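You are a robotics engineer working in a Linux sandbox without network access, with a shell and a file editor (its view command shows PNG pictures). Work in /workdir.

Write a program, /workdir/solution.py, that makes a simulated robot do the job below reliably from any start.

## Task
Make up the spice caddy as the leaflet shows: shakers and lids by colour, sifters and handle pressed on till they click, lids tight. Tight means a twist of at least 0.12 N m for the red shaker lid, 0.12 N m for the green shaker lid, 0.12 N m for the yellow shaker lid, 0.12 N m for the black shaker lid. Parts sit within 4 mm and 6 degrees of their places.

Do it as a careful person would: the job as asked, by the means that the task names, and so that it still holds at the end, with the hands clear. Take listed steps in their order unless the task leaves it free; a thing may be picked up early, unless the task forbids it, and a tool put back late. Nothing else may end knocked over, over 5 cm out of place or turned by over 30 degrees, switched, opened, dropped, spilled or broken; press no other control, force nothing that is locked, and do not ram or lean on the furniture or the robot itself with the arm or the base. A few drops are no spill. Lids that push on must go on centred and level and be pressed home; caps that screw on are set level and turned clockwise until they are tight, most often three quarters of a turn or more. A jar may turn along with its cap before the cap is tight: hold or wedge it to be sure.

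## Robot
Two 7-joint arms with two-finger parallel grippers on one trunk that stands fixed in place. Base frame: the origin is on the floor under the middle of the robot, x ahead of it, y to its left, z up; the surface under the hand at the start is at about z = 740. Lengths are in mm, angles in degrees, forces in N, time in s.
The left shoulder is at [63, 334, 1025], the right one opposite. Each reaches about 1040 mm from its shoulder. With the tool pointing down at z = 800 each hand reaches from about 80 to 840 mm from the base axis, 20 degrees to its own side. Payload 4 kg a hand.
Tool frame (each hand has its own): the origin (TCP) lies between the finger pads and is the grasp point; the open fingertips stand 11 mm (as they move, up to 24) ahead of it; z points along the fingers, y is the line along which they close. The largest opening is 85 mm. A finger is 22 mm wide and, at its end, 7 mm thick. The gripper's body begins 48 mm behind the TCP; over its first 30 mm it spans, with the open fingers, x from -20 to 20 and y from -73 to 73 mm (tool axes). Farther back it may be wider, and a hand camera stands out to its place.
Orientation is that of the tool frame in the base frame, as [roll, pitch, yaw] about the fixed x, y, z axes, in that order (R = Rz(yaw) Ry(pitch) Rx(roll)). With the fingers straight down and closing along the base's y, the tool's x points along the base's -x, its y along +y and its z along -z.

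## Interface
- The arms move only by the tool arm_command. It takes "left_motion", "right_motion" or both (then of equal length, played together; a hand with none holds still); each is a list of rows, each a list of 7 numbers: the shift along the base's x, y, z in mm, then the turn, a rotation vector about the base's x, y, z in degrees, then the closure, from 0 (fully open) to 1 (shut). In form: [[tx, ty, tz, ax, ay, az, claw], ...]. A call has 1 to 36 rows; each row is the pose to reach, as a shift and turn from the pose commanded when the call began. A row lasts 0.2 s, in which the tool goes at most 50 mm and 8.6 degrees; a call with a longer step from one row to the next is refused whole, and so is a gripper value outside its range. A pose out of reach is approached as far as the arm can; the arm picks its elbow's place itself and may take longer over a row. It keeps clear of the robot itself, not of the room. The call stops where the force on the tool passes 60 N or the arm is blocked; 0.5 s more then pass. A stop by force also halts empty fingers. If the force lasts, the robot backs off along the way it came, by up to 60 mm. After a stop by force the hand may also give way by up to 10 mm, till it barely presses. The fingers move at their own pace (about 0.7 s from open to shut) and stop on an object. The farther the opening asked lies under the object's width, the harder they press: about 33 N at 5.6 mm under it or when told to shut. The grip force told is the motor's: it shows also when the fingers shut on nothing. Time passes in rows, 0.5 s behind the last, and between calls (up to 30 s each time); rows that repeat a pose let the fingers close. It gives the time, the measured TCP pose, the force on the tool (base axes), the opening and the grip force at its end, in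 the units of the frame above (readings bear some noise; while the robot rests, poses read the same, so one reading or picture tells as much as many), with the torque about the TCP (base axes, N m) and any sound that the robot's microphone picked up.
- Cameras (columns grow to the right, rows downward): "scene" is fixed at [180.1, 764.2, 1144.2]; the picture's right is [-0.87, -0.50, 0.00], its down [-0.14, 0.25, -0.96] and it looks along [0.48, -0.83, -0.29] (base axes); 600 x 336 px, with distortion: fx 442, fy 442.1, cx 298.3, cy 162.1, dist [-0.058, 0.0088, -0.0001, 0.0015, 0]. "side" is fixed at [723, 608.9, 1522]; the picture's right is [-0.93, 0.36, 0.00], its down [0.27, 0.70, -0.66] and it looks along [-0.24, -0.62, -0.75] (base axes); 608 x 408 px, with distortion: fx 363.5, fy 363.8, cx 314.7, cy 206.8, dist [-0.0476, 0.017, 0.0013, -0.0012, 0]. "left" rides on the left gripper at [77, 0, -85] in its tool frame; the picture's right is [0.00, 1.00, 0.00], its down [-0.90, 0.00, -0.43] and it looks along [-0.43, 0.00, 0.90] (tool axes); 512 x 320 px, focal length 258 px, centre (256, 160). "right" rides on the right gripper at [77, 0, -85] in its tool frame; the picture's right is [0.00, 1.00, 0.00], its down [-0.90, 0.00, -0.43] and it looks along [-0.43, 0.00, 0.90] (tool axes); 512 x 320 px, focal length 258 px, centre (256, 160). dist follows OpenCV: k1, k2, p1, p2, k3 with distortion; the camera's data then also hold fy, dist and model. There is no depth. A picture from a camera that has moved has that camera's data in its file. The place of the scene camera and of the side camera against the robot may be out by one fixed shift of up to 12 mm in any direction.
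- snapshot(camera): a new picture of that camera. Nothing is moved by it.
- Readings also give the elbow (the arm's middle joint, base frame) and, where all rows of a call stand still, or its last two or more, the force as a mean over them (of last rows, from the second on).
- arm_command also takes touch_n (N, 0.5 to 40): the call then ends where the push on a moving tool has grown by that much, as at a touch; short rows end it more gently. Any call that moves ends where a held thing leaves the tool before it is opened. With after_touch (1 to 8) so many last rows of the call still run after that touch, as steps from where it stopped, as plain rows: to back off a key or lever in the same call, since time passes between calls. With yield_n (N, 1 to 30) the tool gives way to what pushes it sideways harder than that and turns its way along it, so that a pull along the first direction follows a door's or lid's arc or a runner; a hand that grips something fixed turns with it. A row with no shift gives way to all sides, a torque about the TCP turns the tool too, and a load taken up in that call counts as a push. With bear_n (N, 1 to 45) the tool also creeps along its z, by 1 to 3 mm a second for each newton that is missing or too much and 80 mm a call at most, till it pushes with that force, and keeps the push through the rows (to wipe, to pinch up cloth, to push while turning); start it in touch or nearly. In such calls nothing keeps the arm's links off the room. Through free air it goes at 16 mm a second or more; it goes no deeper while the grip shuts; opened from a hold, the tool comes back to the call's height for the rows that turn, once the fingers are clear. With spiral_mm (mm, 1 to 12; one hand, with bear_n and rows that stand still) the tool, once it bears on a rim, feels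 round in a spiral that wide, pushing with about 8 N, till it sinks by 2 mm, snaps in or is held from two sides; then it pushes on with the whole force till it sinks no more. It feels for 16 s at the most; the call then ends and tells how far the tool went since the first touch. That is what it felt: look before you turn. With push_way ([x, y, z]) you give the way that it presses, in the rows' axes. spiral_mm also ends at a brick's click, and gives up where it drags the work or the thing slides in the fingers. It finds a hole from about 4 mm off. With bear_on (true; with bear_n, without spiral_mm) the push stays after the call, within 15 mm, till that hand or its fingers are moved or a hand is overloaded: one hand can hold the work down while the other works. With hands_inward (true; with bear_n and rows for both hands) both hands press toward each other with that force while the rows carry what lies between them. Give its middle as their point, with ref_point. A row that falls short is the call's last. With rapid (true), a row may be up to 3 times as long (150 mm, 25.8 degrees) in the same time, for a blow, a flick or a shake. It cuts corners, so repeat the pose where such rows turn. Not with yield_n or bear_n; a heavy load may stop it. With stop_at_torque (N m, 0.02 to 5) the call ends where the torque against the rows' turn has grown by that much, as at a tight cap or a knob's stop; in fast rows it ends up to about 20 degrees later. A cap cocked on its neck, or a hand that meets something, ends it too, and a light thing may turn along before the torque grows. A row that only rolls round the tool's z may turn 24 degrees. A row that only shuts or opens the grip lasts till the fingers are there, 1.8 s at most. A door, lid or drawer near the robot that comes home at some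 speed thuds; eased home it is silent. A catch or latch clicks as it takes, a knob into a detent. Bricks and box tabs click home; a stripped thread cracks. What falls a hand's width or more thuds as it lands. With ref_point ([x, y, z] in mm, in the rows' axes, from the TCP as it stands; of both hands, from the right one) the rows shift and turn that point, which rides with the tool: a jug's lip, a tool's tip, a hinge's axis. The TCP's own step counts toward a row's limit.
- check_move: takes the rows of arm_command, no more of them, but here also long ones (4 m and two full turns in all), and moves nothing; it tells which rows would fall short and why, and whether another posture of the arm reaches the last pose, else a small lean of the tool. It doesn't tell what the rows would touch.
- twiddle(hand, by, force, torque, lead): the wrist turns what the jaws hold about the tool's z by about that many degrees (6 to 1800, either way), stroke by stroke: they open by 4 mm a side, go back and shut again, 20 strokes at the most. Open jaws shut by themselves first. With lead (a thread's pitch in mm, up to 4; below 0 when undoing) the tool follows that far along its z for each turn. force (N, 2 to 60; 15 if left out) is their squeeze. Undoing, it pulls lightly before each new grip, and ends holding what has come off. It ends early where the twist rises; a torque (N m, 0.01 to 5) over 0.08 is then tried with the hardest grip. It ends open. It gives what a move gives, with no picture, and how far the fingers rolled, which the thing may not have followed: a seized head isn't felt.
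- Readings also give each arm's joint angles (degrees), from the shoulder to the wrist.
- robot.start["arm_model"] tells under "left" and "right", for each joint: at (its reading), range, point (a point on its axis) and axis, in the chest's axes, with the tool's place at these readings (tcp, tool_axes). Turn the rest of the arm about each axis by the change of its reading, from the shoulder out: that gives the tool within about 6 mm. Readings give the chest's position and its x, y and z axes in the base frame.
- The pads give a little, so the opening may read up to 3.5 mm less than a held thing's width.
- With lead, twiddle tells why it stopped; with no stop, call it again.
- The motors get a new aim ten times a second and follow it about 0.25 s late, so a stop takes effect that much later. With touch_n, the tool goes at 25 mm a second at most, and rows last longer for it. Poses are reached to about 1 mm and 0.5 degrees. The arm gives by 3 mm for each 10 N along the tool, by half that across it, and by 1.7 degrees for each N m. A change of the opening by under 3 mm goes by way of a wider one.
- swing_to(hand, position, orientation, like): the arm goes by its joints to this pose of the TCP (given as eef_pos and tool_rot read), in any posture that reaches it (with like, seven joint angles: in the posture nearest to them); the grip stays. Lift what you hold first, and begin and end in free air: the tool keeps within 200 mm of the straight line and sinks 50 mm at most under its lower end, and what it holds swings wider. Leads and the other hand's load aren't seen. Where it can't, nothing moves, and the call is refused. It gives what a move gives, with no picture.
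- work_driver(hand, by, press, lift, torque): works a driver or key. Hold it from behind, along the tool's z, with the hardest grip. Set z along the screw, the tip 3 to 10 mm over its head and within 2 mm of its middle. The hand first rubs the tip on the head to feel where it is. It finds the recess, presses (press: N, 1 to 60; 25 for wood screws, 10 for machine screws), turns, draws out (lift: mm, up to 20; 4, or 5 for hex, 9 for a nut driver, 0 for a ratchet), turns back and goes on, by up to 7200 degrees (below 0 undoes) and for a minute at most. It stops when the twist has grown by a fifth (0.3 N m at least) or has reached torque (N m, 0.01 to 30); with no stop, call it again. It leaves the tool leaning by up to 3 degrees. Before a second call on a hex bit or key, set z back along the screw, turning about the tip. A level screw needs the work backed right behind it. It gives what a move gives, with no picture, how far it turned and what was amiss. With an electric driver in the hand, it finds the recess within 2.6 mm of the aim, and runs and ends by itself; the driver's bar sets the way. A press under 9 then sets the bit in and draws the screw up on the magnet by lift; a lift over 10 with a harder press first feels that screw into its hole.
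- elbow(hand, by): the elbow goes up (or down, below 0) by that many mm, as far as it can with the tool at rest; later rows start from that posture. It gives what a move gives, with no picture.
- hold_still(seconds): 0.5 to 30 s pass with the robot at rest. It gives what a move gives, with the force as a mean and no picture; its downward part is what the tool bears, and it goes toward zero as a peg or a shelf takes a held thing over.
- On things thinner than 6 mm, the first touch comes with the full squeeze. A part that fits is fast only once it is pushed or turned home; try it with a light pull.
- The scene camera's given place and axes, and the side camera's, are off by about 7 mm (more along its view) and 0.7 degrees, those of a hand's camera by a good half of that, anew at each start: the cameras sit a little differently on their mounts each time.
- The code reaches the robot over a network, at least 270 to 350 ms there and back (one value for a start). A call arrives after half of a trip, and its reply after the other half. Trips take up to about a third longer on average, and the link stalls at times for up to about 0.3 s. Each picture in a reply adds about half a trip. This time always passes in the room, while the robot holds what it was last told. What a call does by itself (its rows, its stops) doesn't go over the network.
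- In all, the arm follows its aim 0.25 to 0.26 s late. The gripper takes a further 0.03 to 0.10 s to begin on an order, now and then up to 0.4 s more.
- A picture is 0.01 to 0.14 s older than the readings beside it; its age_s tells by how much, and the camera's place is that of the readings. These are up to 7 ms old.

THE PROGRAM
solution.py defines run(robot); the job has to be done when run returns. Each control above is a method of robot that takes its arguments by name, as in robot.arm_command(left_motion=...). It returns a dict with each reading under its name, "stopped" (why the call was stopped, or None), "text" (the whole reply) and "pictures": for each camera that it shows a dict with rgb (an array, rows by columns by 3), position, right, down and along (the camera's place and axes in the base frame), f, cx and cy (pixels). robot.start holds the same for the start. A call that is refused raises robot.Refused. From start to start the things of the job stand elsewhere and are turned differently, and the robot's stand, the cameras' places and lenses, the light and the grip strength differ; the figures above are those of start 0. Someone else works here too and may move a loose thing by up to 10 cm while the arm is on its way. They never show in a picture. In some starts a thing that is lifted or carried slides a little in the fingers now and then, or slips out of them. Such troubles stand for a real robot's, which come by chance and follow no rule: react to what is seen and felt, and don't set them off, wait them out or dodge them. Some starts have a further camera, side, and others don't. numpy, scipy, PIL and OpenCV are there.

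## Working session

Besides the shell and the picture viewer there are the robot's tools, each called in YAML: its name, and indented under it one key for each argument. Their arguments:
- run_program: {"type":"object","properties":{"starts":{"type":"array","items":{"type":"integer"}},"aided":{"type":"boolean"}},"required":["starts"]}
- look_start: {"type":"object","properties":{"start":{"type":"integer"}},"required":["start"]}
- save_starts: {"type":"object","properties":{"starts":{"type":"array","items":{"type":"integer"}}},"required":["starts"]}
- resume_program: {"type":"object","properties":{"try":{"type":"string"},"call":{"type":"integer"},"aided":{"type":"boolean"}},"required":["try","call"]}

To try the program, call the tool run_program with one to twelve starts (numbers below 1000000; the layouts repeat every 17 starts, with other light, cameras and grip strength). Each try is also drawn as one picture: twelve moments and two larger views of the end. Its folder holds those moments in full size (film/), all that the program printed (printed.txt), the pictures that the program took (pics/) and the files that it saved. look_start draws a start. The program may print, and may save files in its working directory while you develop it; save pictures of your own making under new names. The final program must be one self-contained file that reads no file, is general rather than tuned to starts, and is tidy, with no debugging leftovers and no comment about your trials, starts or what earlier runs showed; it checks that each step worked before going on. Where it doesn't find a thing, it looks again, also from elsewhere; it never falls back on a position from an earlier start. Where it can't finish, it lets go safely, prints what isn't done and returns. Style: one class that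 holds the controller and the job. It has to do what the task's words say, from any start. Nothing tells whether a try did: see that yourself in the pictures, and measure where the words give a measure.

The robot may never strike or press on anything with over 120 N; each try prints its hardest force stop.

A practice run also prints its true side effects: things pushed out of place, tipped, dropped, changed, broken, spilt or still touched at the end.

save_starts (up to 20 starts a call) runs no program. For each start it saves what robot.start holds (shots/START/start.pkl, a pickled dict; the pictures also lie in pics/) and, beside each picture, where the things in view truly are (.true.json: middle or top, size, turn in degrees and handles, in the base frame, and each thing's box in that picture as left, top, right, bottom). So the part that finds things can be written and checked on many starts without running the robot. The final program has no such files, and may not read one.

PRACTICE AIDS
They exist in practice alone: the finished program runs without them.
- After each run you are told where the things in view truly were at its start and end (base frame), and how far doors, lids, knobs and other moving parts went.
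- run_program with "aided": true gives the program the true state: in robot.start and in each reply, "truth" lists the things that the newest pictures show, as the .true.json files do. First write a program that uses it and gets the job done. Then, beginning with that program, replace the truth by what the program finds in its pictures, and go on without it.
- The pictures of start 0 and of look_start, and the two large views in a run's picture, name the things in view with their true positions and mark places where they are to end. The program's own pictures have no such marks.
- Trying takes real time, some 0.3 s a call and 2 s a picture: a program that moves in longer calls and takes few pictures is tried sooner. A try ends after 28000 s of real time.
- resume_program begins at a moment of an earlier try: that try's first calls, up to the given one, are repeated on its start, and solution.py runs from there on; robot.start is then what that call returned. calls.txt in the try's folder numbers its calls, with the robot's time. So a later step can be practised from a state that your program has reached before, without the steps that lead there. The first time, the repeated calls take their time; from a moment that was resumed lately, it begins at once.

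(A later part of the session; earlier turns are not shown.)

```bash
cd /workdir && cat src/c_vis.py
```

```text
# ---------------------------------------------------------------- outlines

def caddy_outline():
    parts = [rectangle(89.8, 89.8, CADDY_HEIGHT, 16), rectangle(6.2, 6.2, CADDY_HEIGHT, 3)]
    for x, y in POCKETS.values():
        parts.append(rectangle(24.2, 24.2, CADDY_HEIGHT, 8, (x, y)))
        parts.append(rectangle(6.55, 24.05, CADDY_HEIGHT, 6, (np.sign(x) * 80.6, y)))
    return joined(parts)


def shaker_outline(eye):
    """The silhouette of the spice, and the label and its lettering on each face that the eye sees."""
    parts = []
    low, high = SPICE_SPAN
    for quarter in range(4):
        face = spin(UP * 90 * quarter)
        x, y, z = eye @ face
        lines = []
        if (x > 21) != (z > high):
            steep = z - high > 2 * (23 - x) > 0
            lines.append(line((23.2, 0, 56.7) if steep else (20.9, 0, high), Y * 15.5, 9))
        if (x > 21) != (z < low):
            lines.append(line((20.9, 0, low), Y * 14, 6))
        if (x > 21) != (y > 21):
            lines.append(line((19.2, 19.2, 21), UP * 11, 4))
        if unit((x - 23, y, z - 45))[0] > 0.2:
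            lines += [line((23.2, 0, level), Y * 15.5, 6) for level in (33.9, 41.2, 47.8, 56.7)]
            lines += [line((23.2, side, 45.3), UP * 10, 5) for side in (-17.8, 17.8)]
        parts += [(points @ face.T, tangents @ face.T) for points, tangents in lines]
    return joined(parts)


def turned_outline(kind, eye):
    """The silhouette and the sharp rims of a turned part, as far as the eye sees them."""
    radii, heights = PROFILE[kind].T
    length = np.r_[0, np.cumsum(np.hypot(np.diff(radii), np.diff(heights)))]
    along = np.arange(1.5, length[-1] - 1, 0.25)
    r, z = (ndimage.gaussian_filter1d(np.interp(along, length, v), 5, mode="nearest") for v in (radii, heights))
    outward, upward = unit(np.c_[np.gradient(z), -np.gradient(r)]).T
    grazing = (outward * r + upward * (z - eye[2])) / np.maximum(outward * np.hypot(*eye[:2]), 1e-6)
    seen = abs(grazing) < 1
    parts = []
    for side in (-1, 1):
        a = np.radians(heading(eye)) + side * np.arccos(grazing[seen])
        out = np.c_[np.cos(a), np.sin(a), 0 * a]
        points = out * r[seen, None] + UP * z[seen, None]
        normals = out * outward[seen, None] + UP * upward[seen, None]
        rays = unit(points - eye)
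        walked = np.cumsum(np.linalg.norm(np.diff(rays, axis=0, prepend=rays[:1]), axis=1))
        evenly = np.unique((walked * np.linalg.norm(eye) // 3), return_index=True)[1][1:]
        parts.append((points[evenly], unit(np.cross(normals, rays))[evenly]))
    rims = (0, 2) if kind == "handle" else (0, -1)
    parts += [circle(radii[i], heights[i], int(2 * radii[i])) for i in rims]
    points, tangents = joined(parts)
    rays = points[:, None] + unit(eye - points)[:, None] * np.arange(2, 130, 2.0)[:, None]
    inside = np.hypot(rays[..., 0], rays[..., 1]) < np.interp(rays[..., 2], heights, radii, 0, 0) - 0.4
    free = ~inside.any(1)
    return points[free], tangents[free]


def outline(item, eye):
    """Edge points and their tangents in the thing's own frame; eye is given in that frame too."""
    if item.kind == "caddy":
        return caddy_outline()
    if item.kind == "tray":
        return rectangle(*np.subtract(TRAY_HALVES[item.colour], 1), TRAY_RIM - 2, 20)
    if item.kind == "shaker":
        return shaker_outline(eye)
    return turned_outline(item.kind, eye)


# ---------------------------------------------------------------- pictures

def project(view, points):
    local = (points - view.pos) @ view.axes
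    return local[..., :2] / np.maximum(local[..., 2:], 1) * view.f + view.centre


def sample(image, pixels, how=cv2.INTER_LINEAR):
    pixels = np.atleast_2d(pixels[..., 0]).astype(np.float32), np.atleast_2d(pixels[..., 1]).astype(np.float32)
    return cv2.remap(image, *pixels, how)


def blot(mask, view, points):
    if ((points - view.pos) @ view.axes[:, 2]).min() > 5:
        cv2.fillConvexPoly(mask, cv2.convexHull(project(view, points).round().astype(np.int32)), 0)


def mounted(view, mount):
    """The view with its camera at the given place on the hand: a shift and a turn from the nominal one."""
    pos = view.tcp + view.tool @ (CAMERA_PLACE + mount[:3])
    return Record(**{**vars(view), "pos": pos, "axes": view.tool @ spin(mount[3:]) @ CAMERA_AXES})


def make_view(picture, tcp, tool, opening, mount):
    """A hand camera's picture with its pose, its colours, the run of its edges and a mask against the fingers."""
    image = cv2.GaussianBlur(picture["rgb"].astype(np.float32), (0, 0), 0.7)
    log = np.log(image + 6)
    tones = np.dstack([log[..., 0] - log[..., 1], log[..., 1] - log[..., 2], log.mean(2)])
    gain = 32 / (image.mean(2, keepdims=True) + 30)
    dx, dy = (gain * cv2.Sobel(image, cv2.CV_32F, *order) for order in ((1, 0), (0, 1)))
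    grain = np.dstack([(dx * dx - dy * dy).sum(2), 2 * (dx * dy).sum(2)])
    grain /= (dx * dx + dy * dy).sum(2, keepdims=True) + 250
    view = mounted(Record(tcp=tcp, tool=tool, image=image, tones=tones, grain=grain, f=picture["f"],
                          centre=np.array([picture["cx"], picture["cy"]]),
                          clear=np.ones(image.shape[:2], np.uint8)), mount)
    half, tip = opening / 2, tip_lead(opening)
    for side in (-1, 1):
        blot(view.clear, view, tcp + lattice((-13, 13), side * (half + np.r_[-1, 16]), (tip + 2, tip - 40)) @ tool.T)
        blot(view.clear, view, tcp + lattice((-21, 21), side * (half + np.r_[0, 36]), (tip - 34, -45)) @ tool.T)
    return view


def plan_points(z):
    return np.dstack([PLAN, np.full(PLAN.shape[:2], z)])


def table_tone(views):
    """The table's colour as a camera shows it: the commonest warm tone under it."""
    points = plan_points(TABLE)[60:260:3, 100:-100:3]
    tones = np.concatenate([sample(v.tones, project(v, points))[sample(v.clear, project(v, points), 0) > 0]
                            for v in views])
    warm = tones[tones[:, 1] > np.percentile(tones[:, 1], 60) - 0.1]
    return np.median(warm, 0).astype(np.float32)


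def likeness(view, shade):
    """How well each pixel matches a shade, from 0 to 1; "spot" is for small dark holes."""
    if shade == "spot":
        dips = cv2.morphologyEx(view.tones[..., 2], cv2.MORPH_BLACKHAT, np.ones((9, 9), np.uint8))
        return np.clip(dips * 3, 0, 1)
    mean, spread = np.float32(SHADES[shade])
    match = np.exp(-0.5 * (((view.tones - mean) / spread) ** 2).sum(2))
    return match / (match + likeness(view, "table") + 0.15) if shade == "wood" else match


def plan_layers(views, shade, z):
    """Each view's likeness laid on the level plane at z, and how well that view sees each cell."""
    points = plan_points(z)
    layers, weights = [], []
    for view in views:
        pixels = project(view, points)
        layers.append(sample(likeness(view, shade), pixels))
        ray = points - view.pos
        weights.append(sample(view.clear, pixels, cv2.INTER_NEAREST) * (ray[..., 2] ** 2 / (ray ** 2).sum(2)) ** 2)
    return np.array(layers), np.array(weights)


def pattern(item):
    """A thing's look from above, as level sets of points in its frame: (shade, points, weight)."""
    def rings(z, *radii):
        return np.concatenate([circle(r, z, int(r) + 4)[0] for r in radii])

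    colour = item.colour
    if item.kind == "caddy":
        marks = [(c, lattice(np.sign(x) * np.array([78, 83]), y + np.arange(-18, 19, 6), [CADDY_HEIGHT]), 0.2)
                 for c, (x, y) in POCKETS.items()]
        return marks + [("wood", lattice(np.arange(-80, 81, 10), (-15, 15), [CADDY_HEIGHT]), 0.2)]
    if item.kind == "tray":
        half = np.array(TRAY_HALVES[colour])
        inside, rim, outside = (rectangle(*half + step, 10, 20)[0] for step in (-14, -3, 3))
        return [("steel", inside, 0.3), ("table", rim, -0.8), ("table", outside, 0.8)]
    spice = f"{colour} spice"
    if item.kind == "shaker" and lies(item):
        def patch(across, along):
            return lattice([22], across, along) @ [UP @ item.rot, np.cross(UP @ item.rot, UP), UP]

        return [(spice, patch((-12, 0, 12), (10, 18, 26)), 0.7), (spice, patch((-40, 40), (10, 26)), -0.4),
                (colour, patch((-12, -4, 4, 12), (37, 53)), 0.6), (colour, patch((-12, 0, 12), (18, 75)), -0.4)]
    if item.kind == "shaker":
        return [(spice, rings(SPICE_SPAN[1], 4, 10, 16), 0.9), (spice, rings(SPICE_SPAN[1], 34), -0.5),
                (colour, rings(45, 22, 25), 0.4), (colour, rings(45, 40), -0.4)]
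    if item.kind == "sifter":
        return [("white", rings(11, 5, 15, 16), 0.4), ("spot", rings(11, 1, 9, 10, 11), 1.5),
                ("spot", rings(11, 15), -1)]
    if item.kind == "lid":
        return [(colour, rings(25, 6, 14, 20), 1), (colour, rings(25, 28, 34), -0.7)]
    if lies(item):
        shaft = np.arange(26, 140, 5)
        return [("wood", lattice([0], (-5, 0, 5), shaft), 1), ("wood", lattice([0], (-19, 19), shaft), -0.5)]
    return [("wood", rings(z, *radii), weight) for z in (45, 85, 125) for radii, weight in (((2, 5), 0.33), ((26,), -0.2))]


def resemblance(views, item):
    """How well the colours at a thing's place match its pattern."""
    total = 0.0
    for shade, points, weight in pattern(item):
        pixels = [project(view, placed(item, points)) for view in views]
        values = np.concatenate([sample(likeness(v, shade), p)[sample(v.clear, p, cv2.INTER_NEAREST) > 0]
                                 for v, p in zip(views, pixels)])
        total += weight * values.sum() / max(len(values), 3)
    return total


def candidates(views, item, yaws, allowed, count):
    """The thing at those places and turns on the plan where its pattern matches best."""
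    parts = [(shade, placed(item, points), weight) for shade, points, weight in pattern(item)]
    maps = {}
    for shade, z in {(shade, round(points[0, 2])) for shade, points, _ in parts}:
        layers, weights = plan_layers(views, shade, z)
        maps[shade, z] = np.float32((layers * weights).sum(0) / (weights.sum(0) + 0.02))
    scores = np.zeros((len(yaws), *allowed.shape), np.float32)
    for score, yaw in zip(scores, yaws):
        for shade, points, weight in parts:
            cells = np.round((points @ spin(UP * yaw).T)[:, :2] / CELL).astype(int)
            reach = abs(cells).max()
            kernel = np.zeros((2 * reach + 1,) * 2, np.float32)
            np.add.at(kernel, tuple((cells + reach).T), weight / len(cells))
            score += cv2.filter2D(maps[shade, round(points[0, 2])], -1, kernel, borderType=cv2.BORDER_CONSTANT)
    best = scores.max(0) * allowed
    peaks = np.argwhere((best == ndimage.maximum_filter(best, 11)) & (best > 0.15))
    found = []
    for i, j in sorted(peaks, key=lambda peak: -best[tuple(peak)])[:count]:
        turn = spin(UP * yaws[scores[:, i, j].argmax()])
        found.append(moved(item, turn @ item.pos + [*PLAN[i, j], 0], turn @ item.rot))
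    return found


def edge_offsets(view, pixels, tangents, reach):
    """Along each point's normal: how far off the picture's edge lies, and how clear it is."""
    normals = tangents[:, ::-1] * (-1, 1)
    steps = np.arange(-reach - 1.5, reach + 1.51, 0.5)
    lines = pixels[:, None] + steps[:, None] * normals[:, None]
    profile = sum(sample(view.image, lines + k * tangents[:, None]) for k in (-1, 0, 1)) / 3
    slope = np.linalg.norm(profile[:, 2:] - profile[:, :-2], axis=2) * 130 / (profile[:, 1:-1].mean(2) + 30)
    before, here, after, steps = slope[:, :-2], slope[:, 1:-1], slope[:, 2:], steps[2:-2]
    peak = (here >= after) & (here > before)
    pick = np.arange(len(lines)), np.argmax(peak * np.sqrt(here) * np.exp(-0.7 * (steps / reach) ** 2), 1)
    bend = np.minimum(before[pick] - 2 * here[pick] + after[pick], -1e-6)
    offsets = steps[pick[1]] + 0.25 * np.clip((before[pick] - after[pick]) / bend, -2, 2)
    usable = sample(view.clear, lines, cv2.INTER_NEAREST).min(1) > 0
    return normals, offsets, peak[pick] * np.clip((here[pick] - 2) / 8, 0, 1), usable


def fit(views, item, spread, reach, axes=np.eye(3), pivot=None, mount=None):
    """Lays a thing's outline on the edges in the views and returns the thing as it fits.

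    The thing may shift along and turn about the given axes, each by about its spread.
    With a mount, the camera's place on the hand is fitted as well. The result's support
    is the share of the outline that lies on an edge.
    """
    pivot = item.pos if pivot is None else pivot
    spread = np.maximum(spread if mount is None else [*spread, 8, 8, 12, 1, 1, 1], 1e-3)

    def posed(x):
        turn = spin(axes @ x[3:6])
        return moved(item, pivot + turn @ (item.pos - pivot) + axes @ x[:3], turn @ item.rot)

    def traced(view, x, points):
        return project(view if mount is None else mounted(view, mount + x[6:]), placed(posed(x), points))

    x = np.zeros(len(spread))
    for width in np.geomspace(reach, 1.5, 7):
        rows = []
        for view in views:
            now = posed(x)
            points, tangents = outline(item, (view.pos - now.pos) @ now.rot)
            pixels = traced(view, x, points)
            normals, offsets, clarity, usable = edge_offsets(
                view, pixels, unit(traced(view, x, points + 0.1 * tangents) - pixels), width)
            slopes = np.stack([((traced(view, x + step, points) - pixels) * normals).sum(1) / 0.05
                               for step in np.eye(len(x)) * 0.05], 1)
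            rows.append((slopes[usable], offsets[usable], clarity[usable]))
        slopes, offsets, clarity = joined(rows)
        step = np.zeros(len(x))
        for share in (0.6, 0.3, 0.2, 0.2):
            weights = clarity / (1 + ((offsets - slopes @ step) / max(share * width, 0.35)) ** 2)
            step = np.linalg.solve(slopes.T @ (slopes * weights[:, None]) + np.diag(spread ** -2.0),
                                   slopes.T @ (weights * offsets) - x / spread ** 2)
        x = x + step
    found = posed(x)
    found.support = (clarity * (abs(offsets - slopes @ step) < 0.8)).sum() / max(len(offsets), 30)
    found.mount = None if mount is None else mount + x[6:]
    return found


def seeing(views, item):
    """Those of the views that show the thing's middle."""
    return [v for v in views if sample(v.clear, project(v, middle(item)), cv2.INTER_NEAREST).any()]


def masked(views, blockers):
    """The views without the pixels that the given things cover."""
    views = [Record(**{**vars(view), "clear": view.clear.copy()}) for view in views]
    for view in views:
        for blocker in blockers:
            blot(view.clear, view, hull(blocker))
    return views


def sweep(views, poses, shifts):
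    """Tries a thing in each of its poses at each shift; returns it where most of its outline runs along edges."""
    scores = np.zeros((len(poses), len(shifts)))
    for score, item in zip(scores, poses):
        count = 30
        for view in views:
            points, tangents = outline(item, (view.pos - item.pos) @ item.rot)
            run = project(view, placed(item, points + tangents)) - project(view, placed(item, points))
            doubled = 2 * np.arctan2(run[:, 1], run[:, 0])
            pixels = project(view, placed(item, points) + shifts[:, None])
            usable = sample(view.clear, pixels, cv2.INTER_NEAREST)
            score -= ((sample(view.grain, pixels) * np.c_[np.cos(doubled), np.sin(doubled)]).sum(2) * usable).sum(1)
            count = count + usable.sum(1)
        score /= count
    pose, shift = np.unravel_index(scores.argmax(), scores.shape)
    return moved(poses[pose], poses[pose].pos + shifts[shift], poses[pose].rot)


def turned(item, turn, pivot):
    return moved(item, pivot + spin(turn) @ (item.pos - pivot), spin(turn) @ item.rot)


def rated(views, item):
    return moved(item, item.pos, item.rot, rating=item.support * np.sqrt(max(resemblance(views, item), 0)))


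def settle(views, guess, doubt, rise=0.3, blockers=()):
    """Fits and rates a thing at rest whose place is in doubt by so much, and its height by rise."""
    views = masked(seeing(views, guess), blockers)
    if not views:
        return moved(guess, guess.pos, guess.rot, support=0.0, rating=0.0)
    steps = np.linspace(-doubt, doubt, 2 * int(doubt / 1.2) + 1)
    shifts, yaws, spread = lattice(steps, steps, [0]), [0], (3, 3, rise, 0, 0, 0)
    if guess.kind in ("caddy", "tray"):
        yaws, spread = np.arange(-4, 5) * doubt / 10, (3, 3, 0, 0, 0, 2)
    elif guess.kind == "handle" and lies(guess):
        yaws, spread = range(-9, 10, 3), (4, 4, 2 * rise, 2.5 * rise, 2.5 * rise, 3)
        shifts = lattice(2.5 * steps, steps, [0]) @ spin(UP * heading(guess.rot[:, 2])).T
    elif guess.kind == "handle":
        spread = (3, 3, max(rise, 1), 1, 1, 0)
    elif lies(guess):
        yaws, spread = range(-20, 21, 4), (3, 3, rise, 0, 0, 4)
    elif guess.kind == "shaker":
        yaws, spread = range(-45, 45, 5), (3, 3, rise, 0, 0, 4)
    start = sweep(views, [turned(guess, UP * yaw, middle(guess)) for yaw in yaws], shifts)
    return rated(views, fit(views, start, spread, 4.0, pivot=middle(start)))


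def search(views, kind, colour, allowed, count=3):
    """Likely things of one kind within the allowed cells of the plan, the best first."""
    yaws = {"caddy": range(0, 360, 5), "tray": range(0, 180, 3)}.get(kind, [0])
    foot = TABLE if kind in ("caddy", "tray") else TABLE + (7 if kind == "handle" else 2)
    guesses = candidates(views, thing(kind, colour, (0, 0, foot)), yaws, allowed, count)
    lying = thing(kind, colour, (-HEIGHT[kind] / 2, 0, TABLE + (19 if kind == "handle" else 25)), spin(Y * 90))
    if kind == "shaker":
        guesses += candidates(views, lying, range(0, 360, 10), allowed, count)
    if kind == "handle":
        for guess in candidates(views, lying, range(0, 180, 6), allowed, count):
            guesses += [guess, turned(guess, UP * 180, placed(guess, UP * (HEIGHT[kind] / 2 + 10)))]
    doubt = 3.0 if kind == "tray" else 10.0
    return sorted((settle(views, guess, doubt, rise=2.0) for guess in guesses), key=lambda found: -found.rating)


def with_block(views, tray):
    """The long tray, turned so that its block is at the end where the views show wood."""
    def wood(turn):
        top = placed(turn, lattice((-14, 14), np.array([-14, 14]) - BLOCK_PLACE, [BLOCK_HEIGHT]))
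        return sum((sample(likeness(v, "wood"), project(v, top)) * sample(v.clear, project(v, top))).sum() for v in views)

    return max(tray, turned(tray, UP * 180, tray.pos), key=wood)


def in_hand(view, guess):
    """Fits and rates a held thing, which may have slid or pivoted between the pads."""
    _, closing, along = view.tool.T
    pinch = view.tcp + along * np.clip((middle(guess) - view.tcp) @ along, 0, 18 if guess.kind in CAPS else 0)
    shifts = lattice(np.arange(-6, 6.1, 0.75), [0], np.arange(-9, 27.1, 0.75)) @ view.tool.T
    start = sweep([view], [turned(guess, closing * pitch, pinch) for pitch in range(-12, 13, 3)], shifts)
    kept = fit([view], guess, (0.3, 0.6, 0.1, 0.1, 0.1, 0.2), 3.0, view.tool, pinch)
    slid = fit([view], start, (1.5, 0.6, 1.0, 0.2, 1.0, 0.2), 4.0, view.tool, pinch)
    return rated([view], slid if slid.support > max(kept.support + 0.12, 0.5) else kept)


def footprint(item, margin):
    """The cells of the plan under a thing, with a margin round it."""
    mask = np.zeros(PLAN.shape[:2], np.uint8)
    cells = ((hull(item)[:, :2] - PLAN[0, 0]) / CELL).round().astype(np.int32)
    cv2.fillConvexPoly(mask, cv2.convexHull(cells[:, ::-1].copy()), 1)
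    return cv2.distanceTransform(1 - mask, cv2.DIST_L2, 5) * CELL <= margin


def surroundings(views, known):
    """For each cell of the plan: how deep it lies in what stands round the work; below 0 on free table."""
    layers, weights = plan_layers(views, "table", TABLE)
    bare = ndimage.binary_opening((layers * (weights > 0.02)).max(0) > 0.25, iterations=3)
    for item in known:
        bare |= footprint(item, 14)
    core = ndimage.distance_transform_edt(~bare) * CELL > 40
    free = ndimage.distance_transform_edt(~core) * CELL > 40
    labels, _ = ndimage.label(free)
    free = ndimage.binary_fill_holes(labels == np.bincount(labels[free]).argmax())
    return (ndimage.distance_transform_edt(~free) - ndimage.distance_transform_edt(free)) * CELL
```

```bash
cd /workdir && cat src/d_arm.py src/z_dev.py src/o_handle.py
```

```text
# ---------------------------------------------------------------- arms and free room

def down(yaw, lean=0.0):
    """The tool pointing down; a lean tips the fingers toward the side that the camera is not on."""
    return spin(UP * yaw) @ spin(Y * -lean) @ np.diag([-1.0, 1, -1])


def posture(hand, pos, rot):
    """With the elbow up: the span from shoulder to wrist, the forearm's twist, and the wrist's bend and roll.

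    The elbow's place is given as it swings out when the arm undoes that twist.
    """
    wrist = pos - WRIST_TO_TCP * rot[:, 2] - SHOULDER[hand]
    span, way = np.linalg.norm(wrist), unit(wrist)
    along = (UPPER_ARM ** 2 - FOREARM ** 2 + span ** 2) / (2 * span)
    across = np.sqrt(max(UPPER_ARM ** 2 - along ** 2, 0))
    elbow, swung = (way * along + unit(up - way * (way @ up)) * across for up in (UP, -rot[:, 2]))
    forearm = unit(wrist - elbow)
    hinge = np.cross(forearm, rot[:, 2])
    return Record(span=span, twist=angle(np.cross(UP, way), hinge), bend=angle(forearm, rot[:, 2]),
                  roll=heading(-(hinge @ rot)[1::-1]), wrist=wrist + SHOULDER[hand], elbow=swung + SHOULDER[hand])


def reachable(hand, pos, rot, stretch=714.0):
    """Whether the arm takes this pose in comfort, and stays under the shelf over the back of the table."""
    arm = posture(hand, pos, rot)
    return (320 < arm.span < stretch and arm.twist < 65 + arm.bend and 18 < arm.bend < 108 and abs(arm.roll) < 155
            and (arm.wrist[0] < 640 or arm.wrist[2] < 1255))


def strain(hand, pos, rot):
    """A cost that grows as the wrist nears the end of its roll, or its straight position."""
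    arm = posture(hand, pos, rot)
    return (arm.roll / 110) ** 4 + max(40 - arm.bend, 0) / 10


def raised(hand, pos, rot, level):
    """The pose lifted to a level, and drawn toward the shoulder if the arm needs that."""
    pos = np.array([*pos[:2], level])
    for _ in range(20):
        if posture(hand, pos, rot).span < 722:
            break
        pos += 3 * unit((SHOULDER[hand] - pos) * (1, 1, 0))
    return pos, rot


def path(hand, start, goal, pace, eased=True):
    """The poses of a straight move, pace mm apart; the wrist rolls the way round that its joint allows."""
    (here, now), (pos, rot) = start, goal
    tilt = swing(now[:, 2], rot[:, 2])
    roll = heading(((spin(tilt) @ now).T @ rot)[:, 0])
    roll += 360 * round((posture(hand, *goal).roll - posture(hand, *start).roll - roll) / 360)
    count = int(max(np.linalg.norm(pos - here) / pace, np.hypot(roll, np.linalg.norm(tilt)) / 8)) + 1
    speeds = np.convolve(np.ones(count), np.ones(3 if eased else 1))
    return [(here + share * (pos - here), spin(tilt * share) @ spin(now[:, 2] * roll * share) @ now)
            for share in np.cumsum(speeds) / speeds.sum()]


def within_reach(hand, target, height, rot):
    """A pose that points at the target from so high above it, leaning as much as the reach asks for."""
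    for lean in range(0, 46, 3):
        turn = spin(unit(np.cross(target - SHOULDER[hand], UP)) * lean)
        pos = target - turn @ rot[:, 2] * height / abs(turn @ rot[:, 2])[2]
        if reachable(hand, pos, turn @ rot):
            return pos, turn @ rot
    return None


def tip_lead(opening):
    """How far the fingertips stand ahead of the TCP."""
    return 10.6 + 57 * (np.sqrt(1 - ((opening / 2 - 5) / 57) ** 2) - 0.753)


def hand_points(opening):
    """Points on the fingers, the gripper's body and the camera, in the tool frame."""
    half, tip, knuckle = opening / 2, tip_lead(opening), 53 + 0.235 * opening
    pads = [lattice((-11, -4, 4, 11), np.outer((-1, 1), (half, half + 4, half + 8 + back / 6)).ravel(), [tip - back])
            for back in (0, 7, 15, 26, 38)]
    knuckles = lattice((-18, 0, 18), np.outer((-1, 1), np.linspace(half + 4, knuckle, 5)).ravel(), tip - np.r_[42, 65, 90])
    body = [circle(38 + h / 40, -h, 12)[0] for h in (90, 130, 200, 290)]
    return np.concatenate([*pads, knuckles, *body, lattice((-20, 0, 20), (-20, 0, 20), [-48]),
                           lattice((-55, -40), (-25, 0, 25), (-78, -122)), lattice((62, 81, 100), (-15, 15), (-80, -118)),
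                           lattice((50, 80), (-46, -15, 15, 46), (-130, -168))])


def resting_tilt(slant):
    """How a thing held at this slant to the tool can be set down: upright, on its side or upside down."""
    return 0 if slant < 53 else 90 if slant < 143 else 180


def grasp_choices(item, floor):
    """Ways to take a thing, as (TCP, tool's turn, cost); those that help to stand it upright cost less."""
    axis, lead = item.rot[:, 2], tip_lead(girth(item))
    if lies(item):
        yaws = heading(axis) + np.r_[0, 180]
        pinches = {"shaker": (40, 50), "handle": range(45, 101, 5)}.get(item.kind, [HEIGHT[item.kind] / 2])
        pinches = [(placed(item, UP * along), 7 if item.kind == "handle" else 14, abs(along - 75) / 8) for along in pinches]
    else:
        yaws = heading(item.rot[:, 0]) + np.arange(0, 360, 90 if item.kind == "shaker" else 15)
        pinches = [(middle(item) + UP * (z - HEIGHT[item.kind] / 2), depth, cost) for z, depth, cost in PINCHES[item.kind]]
    choices = []
    for yaw in yaws:
        for lean in range(-48, 49, 8):
            rot = down(yaw, lean)
            slant = angle(-rot[:, 2], axis)
            effort = resting_tilt(slant) / 4.5 + (abs(lean) + abs(slant - resting_tilt(slant))) / 8 + 4 * (slant > 3)
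            if item.kind == "handle" and lies(item):
                effort = abs(slant - 90) / 2 + 30 * (axis @ rot[:, 0] < 0)  # to hand it over, knob toward the camera
            effort += 5 * (lies(item) and rot[2, 0] < -0.3)  # the camera would hang low over the table
            for point, depth, cost in pinches:
                pos = point - rot @ (-np.clip(lean / 5, -6, 6) * (item.kind != "shaker"), 0, lead - depth)
                lowest = pos[2] + lead * rot[2, 2] - 11 * abs(rot[2, 0])
                choices.append((pos + UP * max(floor + 2 - lowest, 0), rot, effort + cost))
    return sorted(choices, key=lambda choice: choice[2])


def solids(item):
    """A thing as prisms in its own frame: (centre, half sizes, radius of the upright edges)."""
    def drum(radius, low, high):
        return (0, 0, (low + high) / 2), (radius, radius, (high - low) / 2), radius

    if item.kind == "caddy":
        return [((0, 0, CADDY_HEIGHT / 2), (CADDY_HALF, CADDY_HALF, CADDY_HEIGHT / 2), 0)]
    if item.kind == "shaker":
        return [((0, 0, 35), (23, 23, 35), 3), drum(21, 70, HEIGHT["shaker"])]
    if item.kind == "handle":
        return [drum(6, 0, 22), drum(11, 22, 31), drum(8, 31, 112), drum(15, 112, HEIGHT["handle"])]
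    if item.kind == "tray":
        (x, y), z = TRAY_HALVES[item.colour], TRAY_RIM / 2
        rims = [part for s in (-1, 1) for part in (((s * (x - 3), 0, z), (3, y, z), 0), ((0, s * (y - 3), z), (x, 3, z), 0))]
        block = (0, -BLOCK_PLACE, BLOCK_HEIGHT / 2), (BLOCK_HALF, BLOCK_HALF, BLOCK_HEIGHT / 2), 0
        return rims + [block] * (item.colour == "long")
    return [drum(RADIUS[item.kind], 0, HEIGHT[item.kind])]


def gaps(points, items):
    """Each point's distance from the nearest of the things; below 0 inside one."""
    def outside(a, b):
        return np.hypot(np.maximum(a, 0), np.maximum(b, 0)) + np.minimum(np.maximum(a, b), 0)

    least = np.full(points.shape[:-1], 1000.0)
    for item in items:
        local = (points - item.pos) @ item.rot
        for centre, half, radius in solids(item):
            over = abs(local - centre) - half
            least = np.minimum(least, outside(outside(over[..., 0] + radius, over[..., 1] + radius) - radius, over[..., 2]))
    return least


def on_plan(plan, points):
    cells = np.moveaxis((points[..., :2] - PLAN[0, 0]) / CELL, -1, 0)
    return ndimage.map_coordinates(plan, cells, order=1, mode="nearest")


# ================= development only
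import pickle, os, time, traceback
_LOG = open("log.txt", "w"); _REPLIES = []; _M = [None]; _TRUTH = [None]
def _r(a, n=1): return np.round(np.asarray(a, float), n).tolist()
def _log(*a):
    print(round(_M[0].state.get("t", 0)), len(_REPLIES), *a, file=_LOG, flush=True)
_NAMES = dict(red="paprika", green="oregano", yellow="garlic", black="pepper")
def _err(t):
    def same(n):
        w = n.split()
        return w[-1] == t.kind and (t.kind not in ("shaker", "lid") or w[0] in (t.colour, _NAMES[t.colour]))
    c = [u for u in _TRUTH[0] or [] if same(u["name"]) and "centre" in u]
    if not c or t.kind == "tray": return ""
    u = min(c, key=lambda u: np.linalg.norm(middle(t) - u["centre"]))
    return f"ERR{_r(middle(t) - u['centre'])} tilt {angle(t.rot[:, 2], UP):.0f}/{u['tilt']}"
def _d(t): return f"{t.kind} {t.colour} {_r(t.pos)} z{_r(t.rot[:, 2], 3)} y{heading(t.rot[:, 0]):.1f} s{t.support:.2f} r{t.rating:.2f} {_err(t)}"
class _Robot:
    def __init__(s, robot, script=()):
        s.r, s.Refused, s.script = robot, robot.Refused, list(script)
        s.start = s.script.pop(0)[2] if s.script else robot.start
        _REPLIES.append(("start", None, s.start))
    def __getattr__(s, name):
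        def call(**k):
            if s.script:
                was, _, o = s.script.pop(0); assert was == name, (was, name, len(_REPLIES))
                if isinstance(o, str): _REPLIES.append((name, k, o)); raise s.Refused(o)
            else:
                try: o = getattr(s.r, name)(**k)
                except s.Refused as e: _REPLIES.append((name, k, str(e))); _log("REFUSED", name, e); raise
            _REPLIES.append((name, k, o))
            if name == "snapshot": _TRUTH[0] = o.get("truth")
            else:
                h = k.get("hand") or ("left" if "left_motion" in k else "right")
                x = {a: b for a, b in k.items() if "motion" not in a and a != "hand"}
                txt = [l[:150] for l in o["text"].split("\n") if any(w in l for w in ("heard", "stopped", "went", "rolled", "short"))]
                print(" ", round(o["t"]), len(_REPLIES), name[:5], h[0], _r(o[h + "_eef_pos"]), _r(o[h + "_tool_rot"], 0), "F", _r(o[h + "_contact_force"], 0), "w", o[h + "_grip_width"], x or "", *txt, file=_LOG, flush=True)
            return o
        return call
def _wrap(name, show):
    f = globals()[name]
    def g(*a, **k):
        o = f(*a, **k); show(o, *a, **k); return o
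    globals()[name] = g
_wrap("in_hand", lambda o, v, g: _log("in_hand", _d(o), "tool", _r((o.pos - v.tcp) @ v.tool), "d", _r((o.pos - g.pos) @ v.tool), _r(rotvec(o.rot @ g.rot.T) @ v.tool)))
_wrap("settle", lambda o, v, g, doubt=10, *a, **k: doubt < 10 and g.kind != "tray" and _log("settle", _d(o), "d", _r(o.pos - g.pos), _r(rotvec(o.rot @ g.rot.T)[2])))
def _wrapm(name, show):
    f = getattr(CaddyMaker, name)
    def g(s, *a, **k):
        if name.startswith(("fit_", "bring_c", "find_", "set_d", "insp", "hand_")): _log("==", name, *[x for x in a if isinstance(x, str)])
        try: o = f(s, *a, **k)
        except RuntimeError as e:
            if not hasattr(e, "logged"): _log("!!", str(e)[:110]); e.logged = 1
            raise
        show(o, s, *a); return o
    g.__name__ = name; setattr(CaddyMaker, name, g)
for _n in ("fit_shaker", "fit_sifter", "fit_lid", "fit_handle", "bring_caddy_near", "set_down", "hand_over", "inspect", "empty_hand"): _wrapm(_n, lambda *a: None)
_wrapm("find_again", lambda o, *a: _log("refound", _d(o)))
_wrapm("survey", lambda o, s: [_log("found", _d(t)) for t in s.things()] + [_log("mounts", _r(list(s.mount.values()), 2))])
_wrapm("descend_on", lambda o, s, t, p: _log("plan", t.kind, _r(p.pos), f"yaw {heading(p.rot[:, 1]) - 90:.0f} lean {angle(-p.rot[:, 2], UP):.0f} open {p.opening} room {p.room:.1f} worth {p.worth:.1f}", s.held is not None))
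_wrapm("caddy_route", lambda o, s: _log("route", o))
_wrapm("push", lambda o, s, p, *a: _log("push", round(s.pose()[0][2] - p[2], 1)))
_wrapm("play", lambda o, s, *a: _log("play", _r(o)))
_STATES = []; _SKIP = [0]; _OPT = {}
#OPT
_attempt = CaddyMaker.attempt
def _att(s, step, *a):
    _STATES.append((len(_REPLIES) - 1, step.__name__, a, pickle.dumps({k: v for k, v in vars(s).items() if k not in ("robot", "depth")})))
    if len(_STATES) <= _SKIP[0] or len(_STATES) - 1 in _OPT.get("skip", ()): return True
    if "hook" in _OPT: _OPT["hook"](s, len(_STATES) - 1)
    _log("-- step", len(_STATES) - 1, step.__name__, *a, "after call", len(_REPLIES) - 1)
    return _attempt(s, step, *a)
CaddyMaker.attempt = _att
def run(robot):
    t0 = time.time(); m = _M[0] = CaddyMaker(_Robot(robot))
    if os.path.exists("/workdir/resume.txt"):
        f, n = open("/workdir/resume.txt").read().split(); S, m.depth = pickle.load(open(f"/workdir/runs/{f}/states.pkl", "rb"))
        vars(m).update(pickle.loads(S[int(n)][3])); m.wall = np.median(PLAN[0, (m.depth[80:180] < 0).argmax(1), 1]); _SKIP[0] = int(n); _REPLIES.extend([("skip", None, "")] * S[int(n)][0]); _log("mounts", _r(list(m.mount.values()), 2))
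    try: m.run()
    except Exception: print(traceback.format_exc()[-600:])
    pickle.dump(_REPLIES, open("replies.pkl", "wb")); pickle.dump((_STATES, m.depth), open("states.pkl", "wb"))
    print("fitted", len(m.fitted), "t", m.state["t"], "calls", len(_REPLIES), "real", round(time.time() - t0))
_OPT["skip"] = range(3, 15)
```

```bash
cd /workdir && sed -n 1,360p src/e_job.py
```

```text
# ---------------------------------------------------------------- the job

class CaddyMaker:
    """Makes up the caddy with one hand at a time. A step that goes wrong raises RuntimeError and is tried again."""

    def __init__(self, robot):
        self.robot = robot
        self.state = robot.start
        self.hand = "left"  # the hand at work; the other one is parked
        self.aim = self.pose()  # the pose that it was last told to take
        self.opening = WIDE
        self.held = None  # the thing in it, in the tool frame
        self.clicked = False
        self.mount = {hand: np.zeros(6) for hand in SIDE}
        self.tone = {hand: np.zeros(3, np.float32) for hand in SIDE}
        self.caddy = None
        self.trays = []
        self.loose = []
        self.fitted = []  # (kind, colour of the pocket)
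        self.depth = np.full(PLAN.shape[:2], -1000.0)
        self.wall = -np.inf  # y of the wall at the table's right end

    # ------------------------------------------------------------ moving

    def pose(self):
        rot = Rotation.from_euler("xyz", self.state[f"{self.hand}_tool_rot"], degrees=True).as_matrix()
        return np.array(self.state[f"{self.hand}_eef_pos"], float), rot

    def width(self):
        return self.state[f"{self.hand}_grip_width"]

    def force(self):
        return np.linalg.norm(self.state[f"{self.hand}_contact_force"])

    def command(self, poses, **options):
        """Plays the poses as rows and keeps track of the aim; returns whether a touch ended them."""
        start, facing = self.aim
        rows = [np.r_[pos - start, rotvec(rot @ facing.T), 1 - self.opening / WIDE].tolist() for pos, rot in poses]
        self.state = self.robot.arm_command(**{f"{self.hand}_motion": rows}, **options)
        self.clicked |= "heard: snap" in self.state["text"]
        stopped = self.state["stopped"] or ""
        touched = "as was asked" in stopped
        (pos, rot), (here, now) = poses[-1], self.pose()
        if touched:
            way = unit(pos - start)
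            pos = start + way * ((here - start) @ way)
        astray = np.linalg.norm(here - pos) > 4 + self.force()
        trust = 1.0 if astray or "bear_n" in options or (stopped and not touched) else 0.15 * (self.force() < 4)
        self.aim = pos + trust * (here - pos), spin(trust * rotvec(now @ rot.T)) @ rot
        if any(fault in stopped for fault in FAULTS):
            raise RuntimeError(f"the {self.hand} hand {stopped}")
        return touched

    def grip(self, opening):
        self.opening = min(opening, WIDE)
        self.command([self.aim] * 2)

    def move(self, pos, rot, pace=40.0, touch=None):
        """Goes straight to a pose, by pace mm a row. With touch, returns whether that force ended the move."""
        poses = path(self.hand, self.aim, (pos, rot), pace, eased=not touch) + [(pos, rot)] * 2
        options = {"touch_n": touch} if touch else {}
        touched = any(self.command(poses[first:first + 36], **options) for first in range(0, len(poses), 36))
        if not touched and np.linalg.norm(self.aim[0] - pos) > 15:
            raise RuntimeError(f"the {self.hand} hand fell short of its aim")
        return touched

    def lower(self, pos, rot, pace=5.0):
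        """Goes down through what should be free air."""
        if self.move(pos, rot, pace, touch=6):
            self.rise(20)
            raise RuntimeError(f"the {self.hand} hand met something on its way down")

    def rise(self, height, pace=15.0):
        self.move(*raised(self.hand, *self.aim, self.aim[0][2] + height), pace)

    def body(self, opening):
        """Points on the hand and on what it holds, in the tool frame."""
        if self.held is None:
            return hand_points(opening)
        return np.r_[hand_points(self.width()), hull(self.held), hull(self.held) + UP * SLIDE]

    def travel(self, pos, rot, opening=None):
        """Goes to a pose by way of the lowest level that clears everything."""
        points = self.body(max(self.width(), opening or 0))
        for level in np.arange(max(self.aim[0][2], pos[2]), 1100, 8):
            ends = raised(self.hand, *self.aim, level), raised(self.hand, pos, rot, level)
            swept = np.array([p + points @ r.T for p, r in path(self.hand, *ends, pace=15, eased=False)])
            if level > 1000 or (swept[..., 2].min() > TABLE + 10 and self.room(swept) > 8):
                break
        if level > self.aim[0][2] + 2:
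            self.move(*ends[0])
        self.opening = opening or self.opening
        self.move(*ends[1])
        if level > pos[2] + 35:
            self.move(pos + UP * 25, rot)
        if level > pos[2] + 2:
            self.lower(pos, rot)

    def swing_to(self, pos, rot, joints):
        """Goes to a pose by the joints, in the posture nearest to the given one."""
        turn = Rotation.from_matrix(rot).as_euler("xyz", degrees=True)
        self.state = self.robot.swing_to(hand=self.hand, position=pos.tolist(), orientation=turn.tolist(), like=joints)
        self.aim = self.pose()
        if self.state["stopped"]:
            raise RuntimeError(f"the {self.hand} hand {self.state['stopped']}")

    def swing_home(self):
        """Brings the arm into the elbow-up posture that the straight moves keep."""
        self.swing_to(np.array([430.0, 320 * SIDE[self.hand], 1050]), down(90 * SIDE[self.hand]), REACHING_DOWN)

    def unfold(self):
        for hand in ("right", "left"):
            self.switch(hand)
            self.swing_home()

    def park(self):
        self.travel(np.array(PARKING[self.hand]), down(90 * SIDE[self.hand]), opening=WIDE)

    def switch(self, hand, held=None):
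        """Goes on with that hand, and leaves the other one as it is."""
        self.hand, self.held = hand, held
        self.aim, self.opening = self.pose(), WIDE if held is None else 0

    def use(self, hand):
        if hand != self.hand:
            self.park()
            self.switch(hand)

    def can_take(self, hand, pos, rot, stretch):
        """Whether the arm reaches a pose without coming near the wall."""
        arm = posture(hand, pos, rot)
        return min(arm.elbow[1], arm.wrist[1]) > self.wall + 70 and reachable(hand, pos, rot, stretch)

    # ------------------------------------------------------------ what stands where

    def seat(self, kind, colour=None):
        """A part as it sits in the finished caddy."""
        xy = (0, 0) if kind == "handle" else POCKETS[colour]
        return thing(kind, colour, placed(self.caddy, (*xy, SEAT[kind])), self.caddy.rot)

    def parts(self):
        return [self.seat(*part) for part in self.fitted]

    def things(self):
        return ([self.caddy] + self.parts() if self.caddy else []) + self.trays + self.loose

    def room(self, points):
        """The least distance of the points from the things and from what stands round the table."""
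        depth = on_plan(self.depth, points)
        over = (points[..., 2] - TABLE - 100 - 2 * np.maximum(depth, 0)) / 2
        near = [item for item in self.things() if np.linalg.norm(points - item.pos, axis=-1).min() < 230]
        return min(gaps(points, near).min(), np.maximum(-depth, over).min(), points[..., 1].min() - self.wall)

    def floor(self, pos):
        """The height of what a thing at this place rests on."""
        on_tray = any((abs((pos - tray.pos) @ tray.rot)[:2] < TRAY_HALVES[tray.colour]).all() for tray in self.trays)
        return TABLE + TRAY_FLOOR * on_tray

    def grounded(self, item):
        """The thing resting on the table or a tray; the handle may also stand in its block or lean on it."""
        drop = hull(item)[:, 2].min() - self.floor(middle(item))
        return moved(item, item.pos - UP * (min(drop, 0) if item.kind == "handle" else drop), item.rot)

    def replace(self, old, new):
        self.loose = [item for item in self.loose if item is not old] + [new] * (new is not None)
        return new

    def carried(self):
        tcp, tool = self.pose()
        return moved(self.held, tcp + tool @ self.held.pos, tool @ self.held.rot)

    def note_held(self, item):
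        tcp, tool = self.pose()
        self.held = moved(item, (item.pos - tcp) @ tool, tool.T @ item.rot)

    def slant(self):
        """The angle between the tool and the axis of the thing that it holds."""
        return angle(self.held.rot[:, 2], -UP)

    # ------------------------------------------------------------ looking

    def look(self):
        picture = self.robot.snapshot(camera=self.hand)["pictures"][self.hand]
        view = make_view(picture, *self.pose(), self.width(), self.mount[self.hand])
        view.tones -= self.tone[self.hand]
        return view

    def look_from(self, target, height, yaws):
        """Pictures of a place from above, with the hand turned to each of those yaws that it can take."""
        views = []
        for yaw in yaws:
            pose = within_reach(self.hand, np.array([*target[:2], TABLE + 30]), height, down(yaw * SIDE[self.hand]))
            if pose:
                self.travel(*pose, opening=WIDE if self.held is None else None)
                views.append(self.look())
        return views

    def scan(self):
        """Pictures of the hand's half of the table."""
        side, views = SIDE[self.hand], []
        for y, lean in SCAN[self.hand]:
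            self.travel(np.array([600, y, 980.0]), down(90 * side, lean), opening=WIDE)
            views.append(self.look())
        return views

    def calibrate(self, views):
        """Finds the camera's true place on the hand from views of the caddy; returns the views put right."""
        for yaw, height in ((50, 155), (120, 100), (190, 125), (260, 100)):
            views = views + self.look_from(self.caddy.pos, height, [yaw])
        found = moved(self.caddy, self.caddy.pos, self.caddy.rot, mount=self.mount[self.hand])
        for reach in (14.0, 4.0):
            found = fit(seeing(views, found), found, (10, 10, 0, 0, 0, 5), reach, mount=found.mount)
        if found.support < 0.6:
            raise RuntimeError(f"the {self.hand} camera does not agree with the caddy's outline")
        self.caddy, self.mount[self.hand] = found, found.mount
        return [mounted(view, found.mount) for view in views]

    def survey(self):
        """Finds the caddy, the trays, the free table and all the parts."""
        scans = {}
        for hand in ("left", "right"):
            self.use(hand)
            scans[hand] = self.scan()
            tone = table_tone(scans[hand])
            self.tone[hand] += tone
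            for view in scans[hand]:
                view.tones -= tone
        everywhere = np.ones(PLAN.shape[:2], bool)
        found = [item for views in scans.values() for item in search(views, "caddy", None, everywhere, 2)]
        if not found:
            raise RuntimeError("the caddy is not to be seen")
        self.caddy, self.trays, self.loose, views = max(found, key=lambda item: item.rating), [], [], []
        for hand in ("left", "right"):
            self.use(hand)
            views += self.calibrate(scans[hand])
        for shape in TRAY_HALVES:
            free = ~np.any([footprint(item, 40) for item in self.things()], 0)
            self.trays += [tray for tray in search(views, "tray", shape, free, 2)[:1] if tray.rating > 0.35]
        self.depth = surroundings(views, self.things())
        self.wall = np.median(PLAN[0, (self.depth[80:180] < 0).argmax(1), 1])
        for kind, colour in [(kind, colour) for kind in ("shaker", "lid") for colour in POCKETS] + [("sifter", None)] * 4:
            self.replace(None, self.spot(views, kind, colour))
        for i, tray in enumerate(self.trays):
            if tray.colour == "long":
                self.trays[i] = tray = with_block(views, tray)
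                views += self.look_from(placed(tray, -Y * BLOCK_PLACE), 180, (70, 130))
        self.replace(None, self.spot(views, "handle", None))

    def spot(self, views, kind, colour, but=None):
        """The best match for a loose thing in the views, apart from the things already known; or None."""
        allowed = (self.depth < 0) & ~footprint(self.caddy, 5)
        for item in self.loose:
            if item is not but and (kind == "handle" or item.kind == kind == "sifter"):
                allowed &= ~footprint(item, 2)
        found = search(masked(views, self.parts()), kind, colour, allowed)
        return self.grounded(found[0]) if found and found[0].rating > BELIEF[kind] else None

    def find_again(self, kind, colour, last=None):
        """Looks round the place where a thing was last, then over the whole table."""
        views = [] if last is None else self.look_from(middle(last), 180, (70, 130))
        found = self.spot(views, kind, colour, but=last) if views else None
        for hand in sorted(SIDE, key=lambda hand: hand != self.hand):
            if found is None:
                self.use(hand)
                views += self.scan()
                found = self.spot(views, kind, colour, but=last)
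        if self.replace(last, found) is None:
            raise RuntimeError(f"the {colour or 'loose'} {kind} is not to be seen")
        return found

    def track_caddy(self, views):
        """Brings the caddy's pose up to date from the views, looking again from above if it has gone."""
        def located(views):
            return settle(views, self.caddy, 4.0, blockers=self.parts() + ([self.carried()] if self.held else []))

        found = located(views)
        if found.support < 0.55:
            views = self.look_from(self.caddy.pos, 190, (70, 130))
            self.caddy = (search(views, "caddy", None, self.depth < 0, 2) + [self.caddy])[0]
            found = located(views)
        if found.support < 0.45:
            raise RuntimeError("the caddy is not to be seen")
        self.caddy = found

    def check_held(self):
        """Takes a picture, measures how the held thing sits in the fingers and returns the picture."""
        if self.width() < 8:
            raise RuntimeError(f"the {self.held.kind} is no longer in the hand")
        view = self.look()
        found = in_hand(view, self.carried())
        if found.support > 0.35:
            self.note_held(found)
        return view

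    # ------------------------------------------------------------ taking and setting down

    def plan_grasp(self, item, hands=tuple(SIDE)):
        """The grasp with the most room round the fingers, with little lean and the wrist at ease."""
        best = Record(worth=-np.inf)
        for pos, rot, cost in grasp_choices(item, self.floor(middle(item))):
            if best.worth > 15 - cost:
                break
            for hand in hands:
                if not (self.can_take(hand, pos, rot, 720) and reachable(hand, pos + UP * 30, rot, 724)):
                    continue
                ease = -cost - strain(hand, pos, rot) - 3 * (hand != self.hand) - max(-SIDE[hand] * pos[1], 0) / 25
                for gap in (18, 13, 8):
                    if best.worth < ease + gap:
                        opening = girth(item) + gap
                        room = self.room(pos + hand_points(opening) @ rot.T + UP * np.r_[0, 20, 45][:, None, None])
                        worth = ease + 2 * min(room, 7.5) + 3 * min(room - 2, 0)
                        if worth > best.worth:
                            best = Record(hand=hand, pos=pos, rot=rot, opening=opening, room=room, worth=worth)
        return best

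    def above(self, plan, top):
        """The planned pose, raised till the fingertips are at that height."""
        tips = tip_lead(plan.opening) * -plan.rot[2, 2] + 11 * abs(plan.rot[2, 0])
        return raised(plan.hand, plan.pos, plan.rot, top + tips)

    def grasp(self, item):
        """Shuts the fingers of the hand that is best placed on a loose thing, following it if it has been moved."""
        for _ in range(4):
            plan = self.plan_grasp(item)
            if plan.worth == -np.inf:
                raise RuntimeError(f"the {item.kind} is out of reach")
            self.use(plan.hand)
            item = self.approach(item, plan)
            if self.held is not None:
                return
            item = self.find_again(item.kind, item.colour, item)
        raise RuntimeError(f"the fingers do not get round the {item.kind}")

    def approach(self, item, plan):
        """Goes over a loose thing, looks, and takes it if it is still there; returns it as it was last seen."""
        top = max(hull(other)[:, 2].max() for other in self.loose if np.linalg.norm(other.pos - item.pos) < 60)
        self.travel(*self.above(plan, top + 14), opening=plan.opening)
        seen = settle([self.look()], item, 5.0)
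        if seen.support > 0.45:
            item = self.replace(item, seen)
            better = self.plan_grasp(item, [self.hand])
            if better.worth > -np.inf:
                if np.linalg.norm(rotvec(better.rot @ plan.rot.T)) > 12:
                    self.travel(*self.above(better, top + 14))
                self.descend_on(item, better)
        return item

    def descend_on(self, item, plan):
        """Lowers the open fingers round a thing and shuts them; if they do not hold it, draws them back."""
        self.opening = plan.opening
        start = self.above(plan, hull(item)[:, 2].max() + 5)
        self.move(*start)
        self.move(plan.pos, plan.rot, pace=3, touch=4)
        if self.aim[0][2] < plan.pos[2] + 2.5:
            seen = settle([self.look()], item, 4.0)
            if seen.support > 0.35 and np.linalg.norm(middle(seen) - middle(item)) < 4:
                self.grip(0)
                if abs(self.width() - girth(item)) < 3.5:
```

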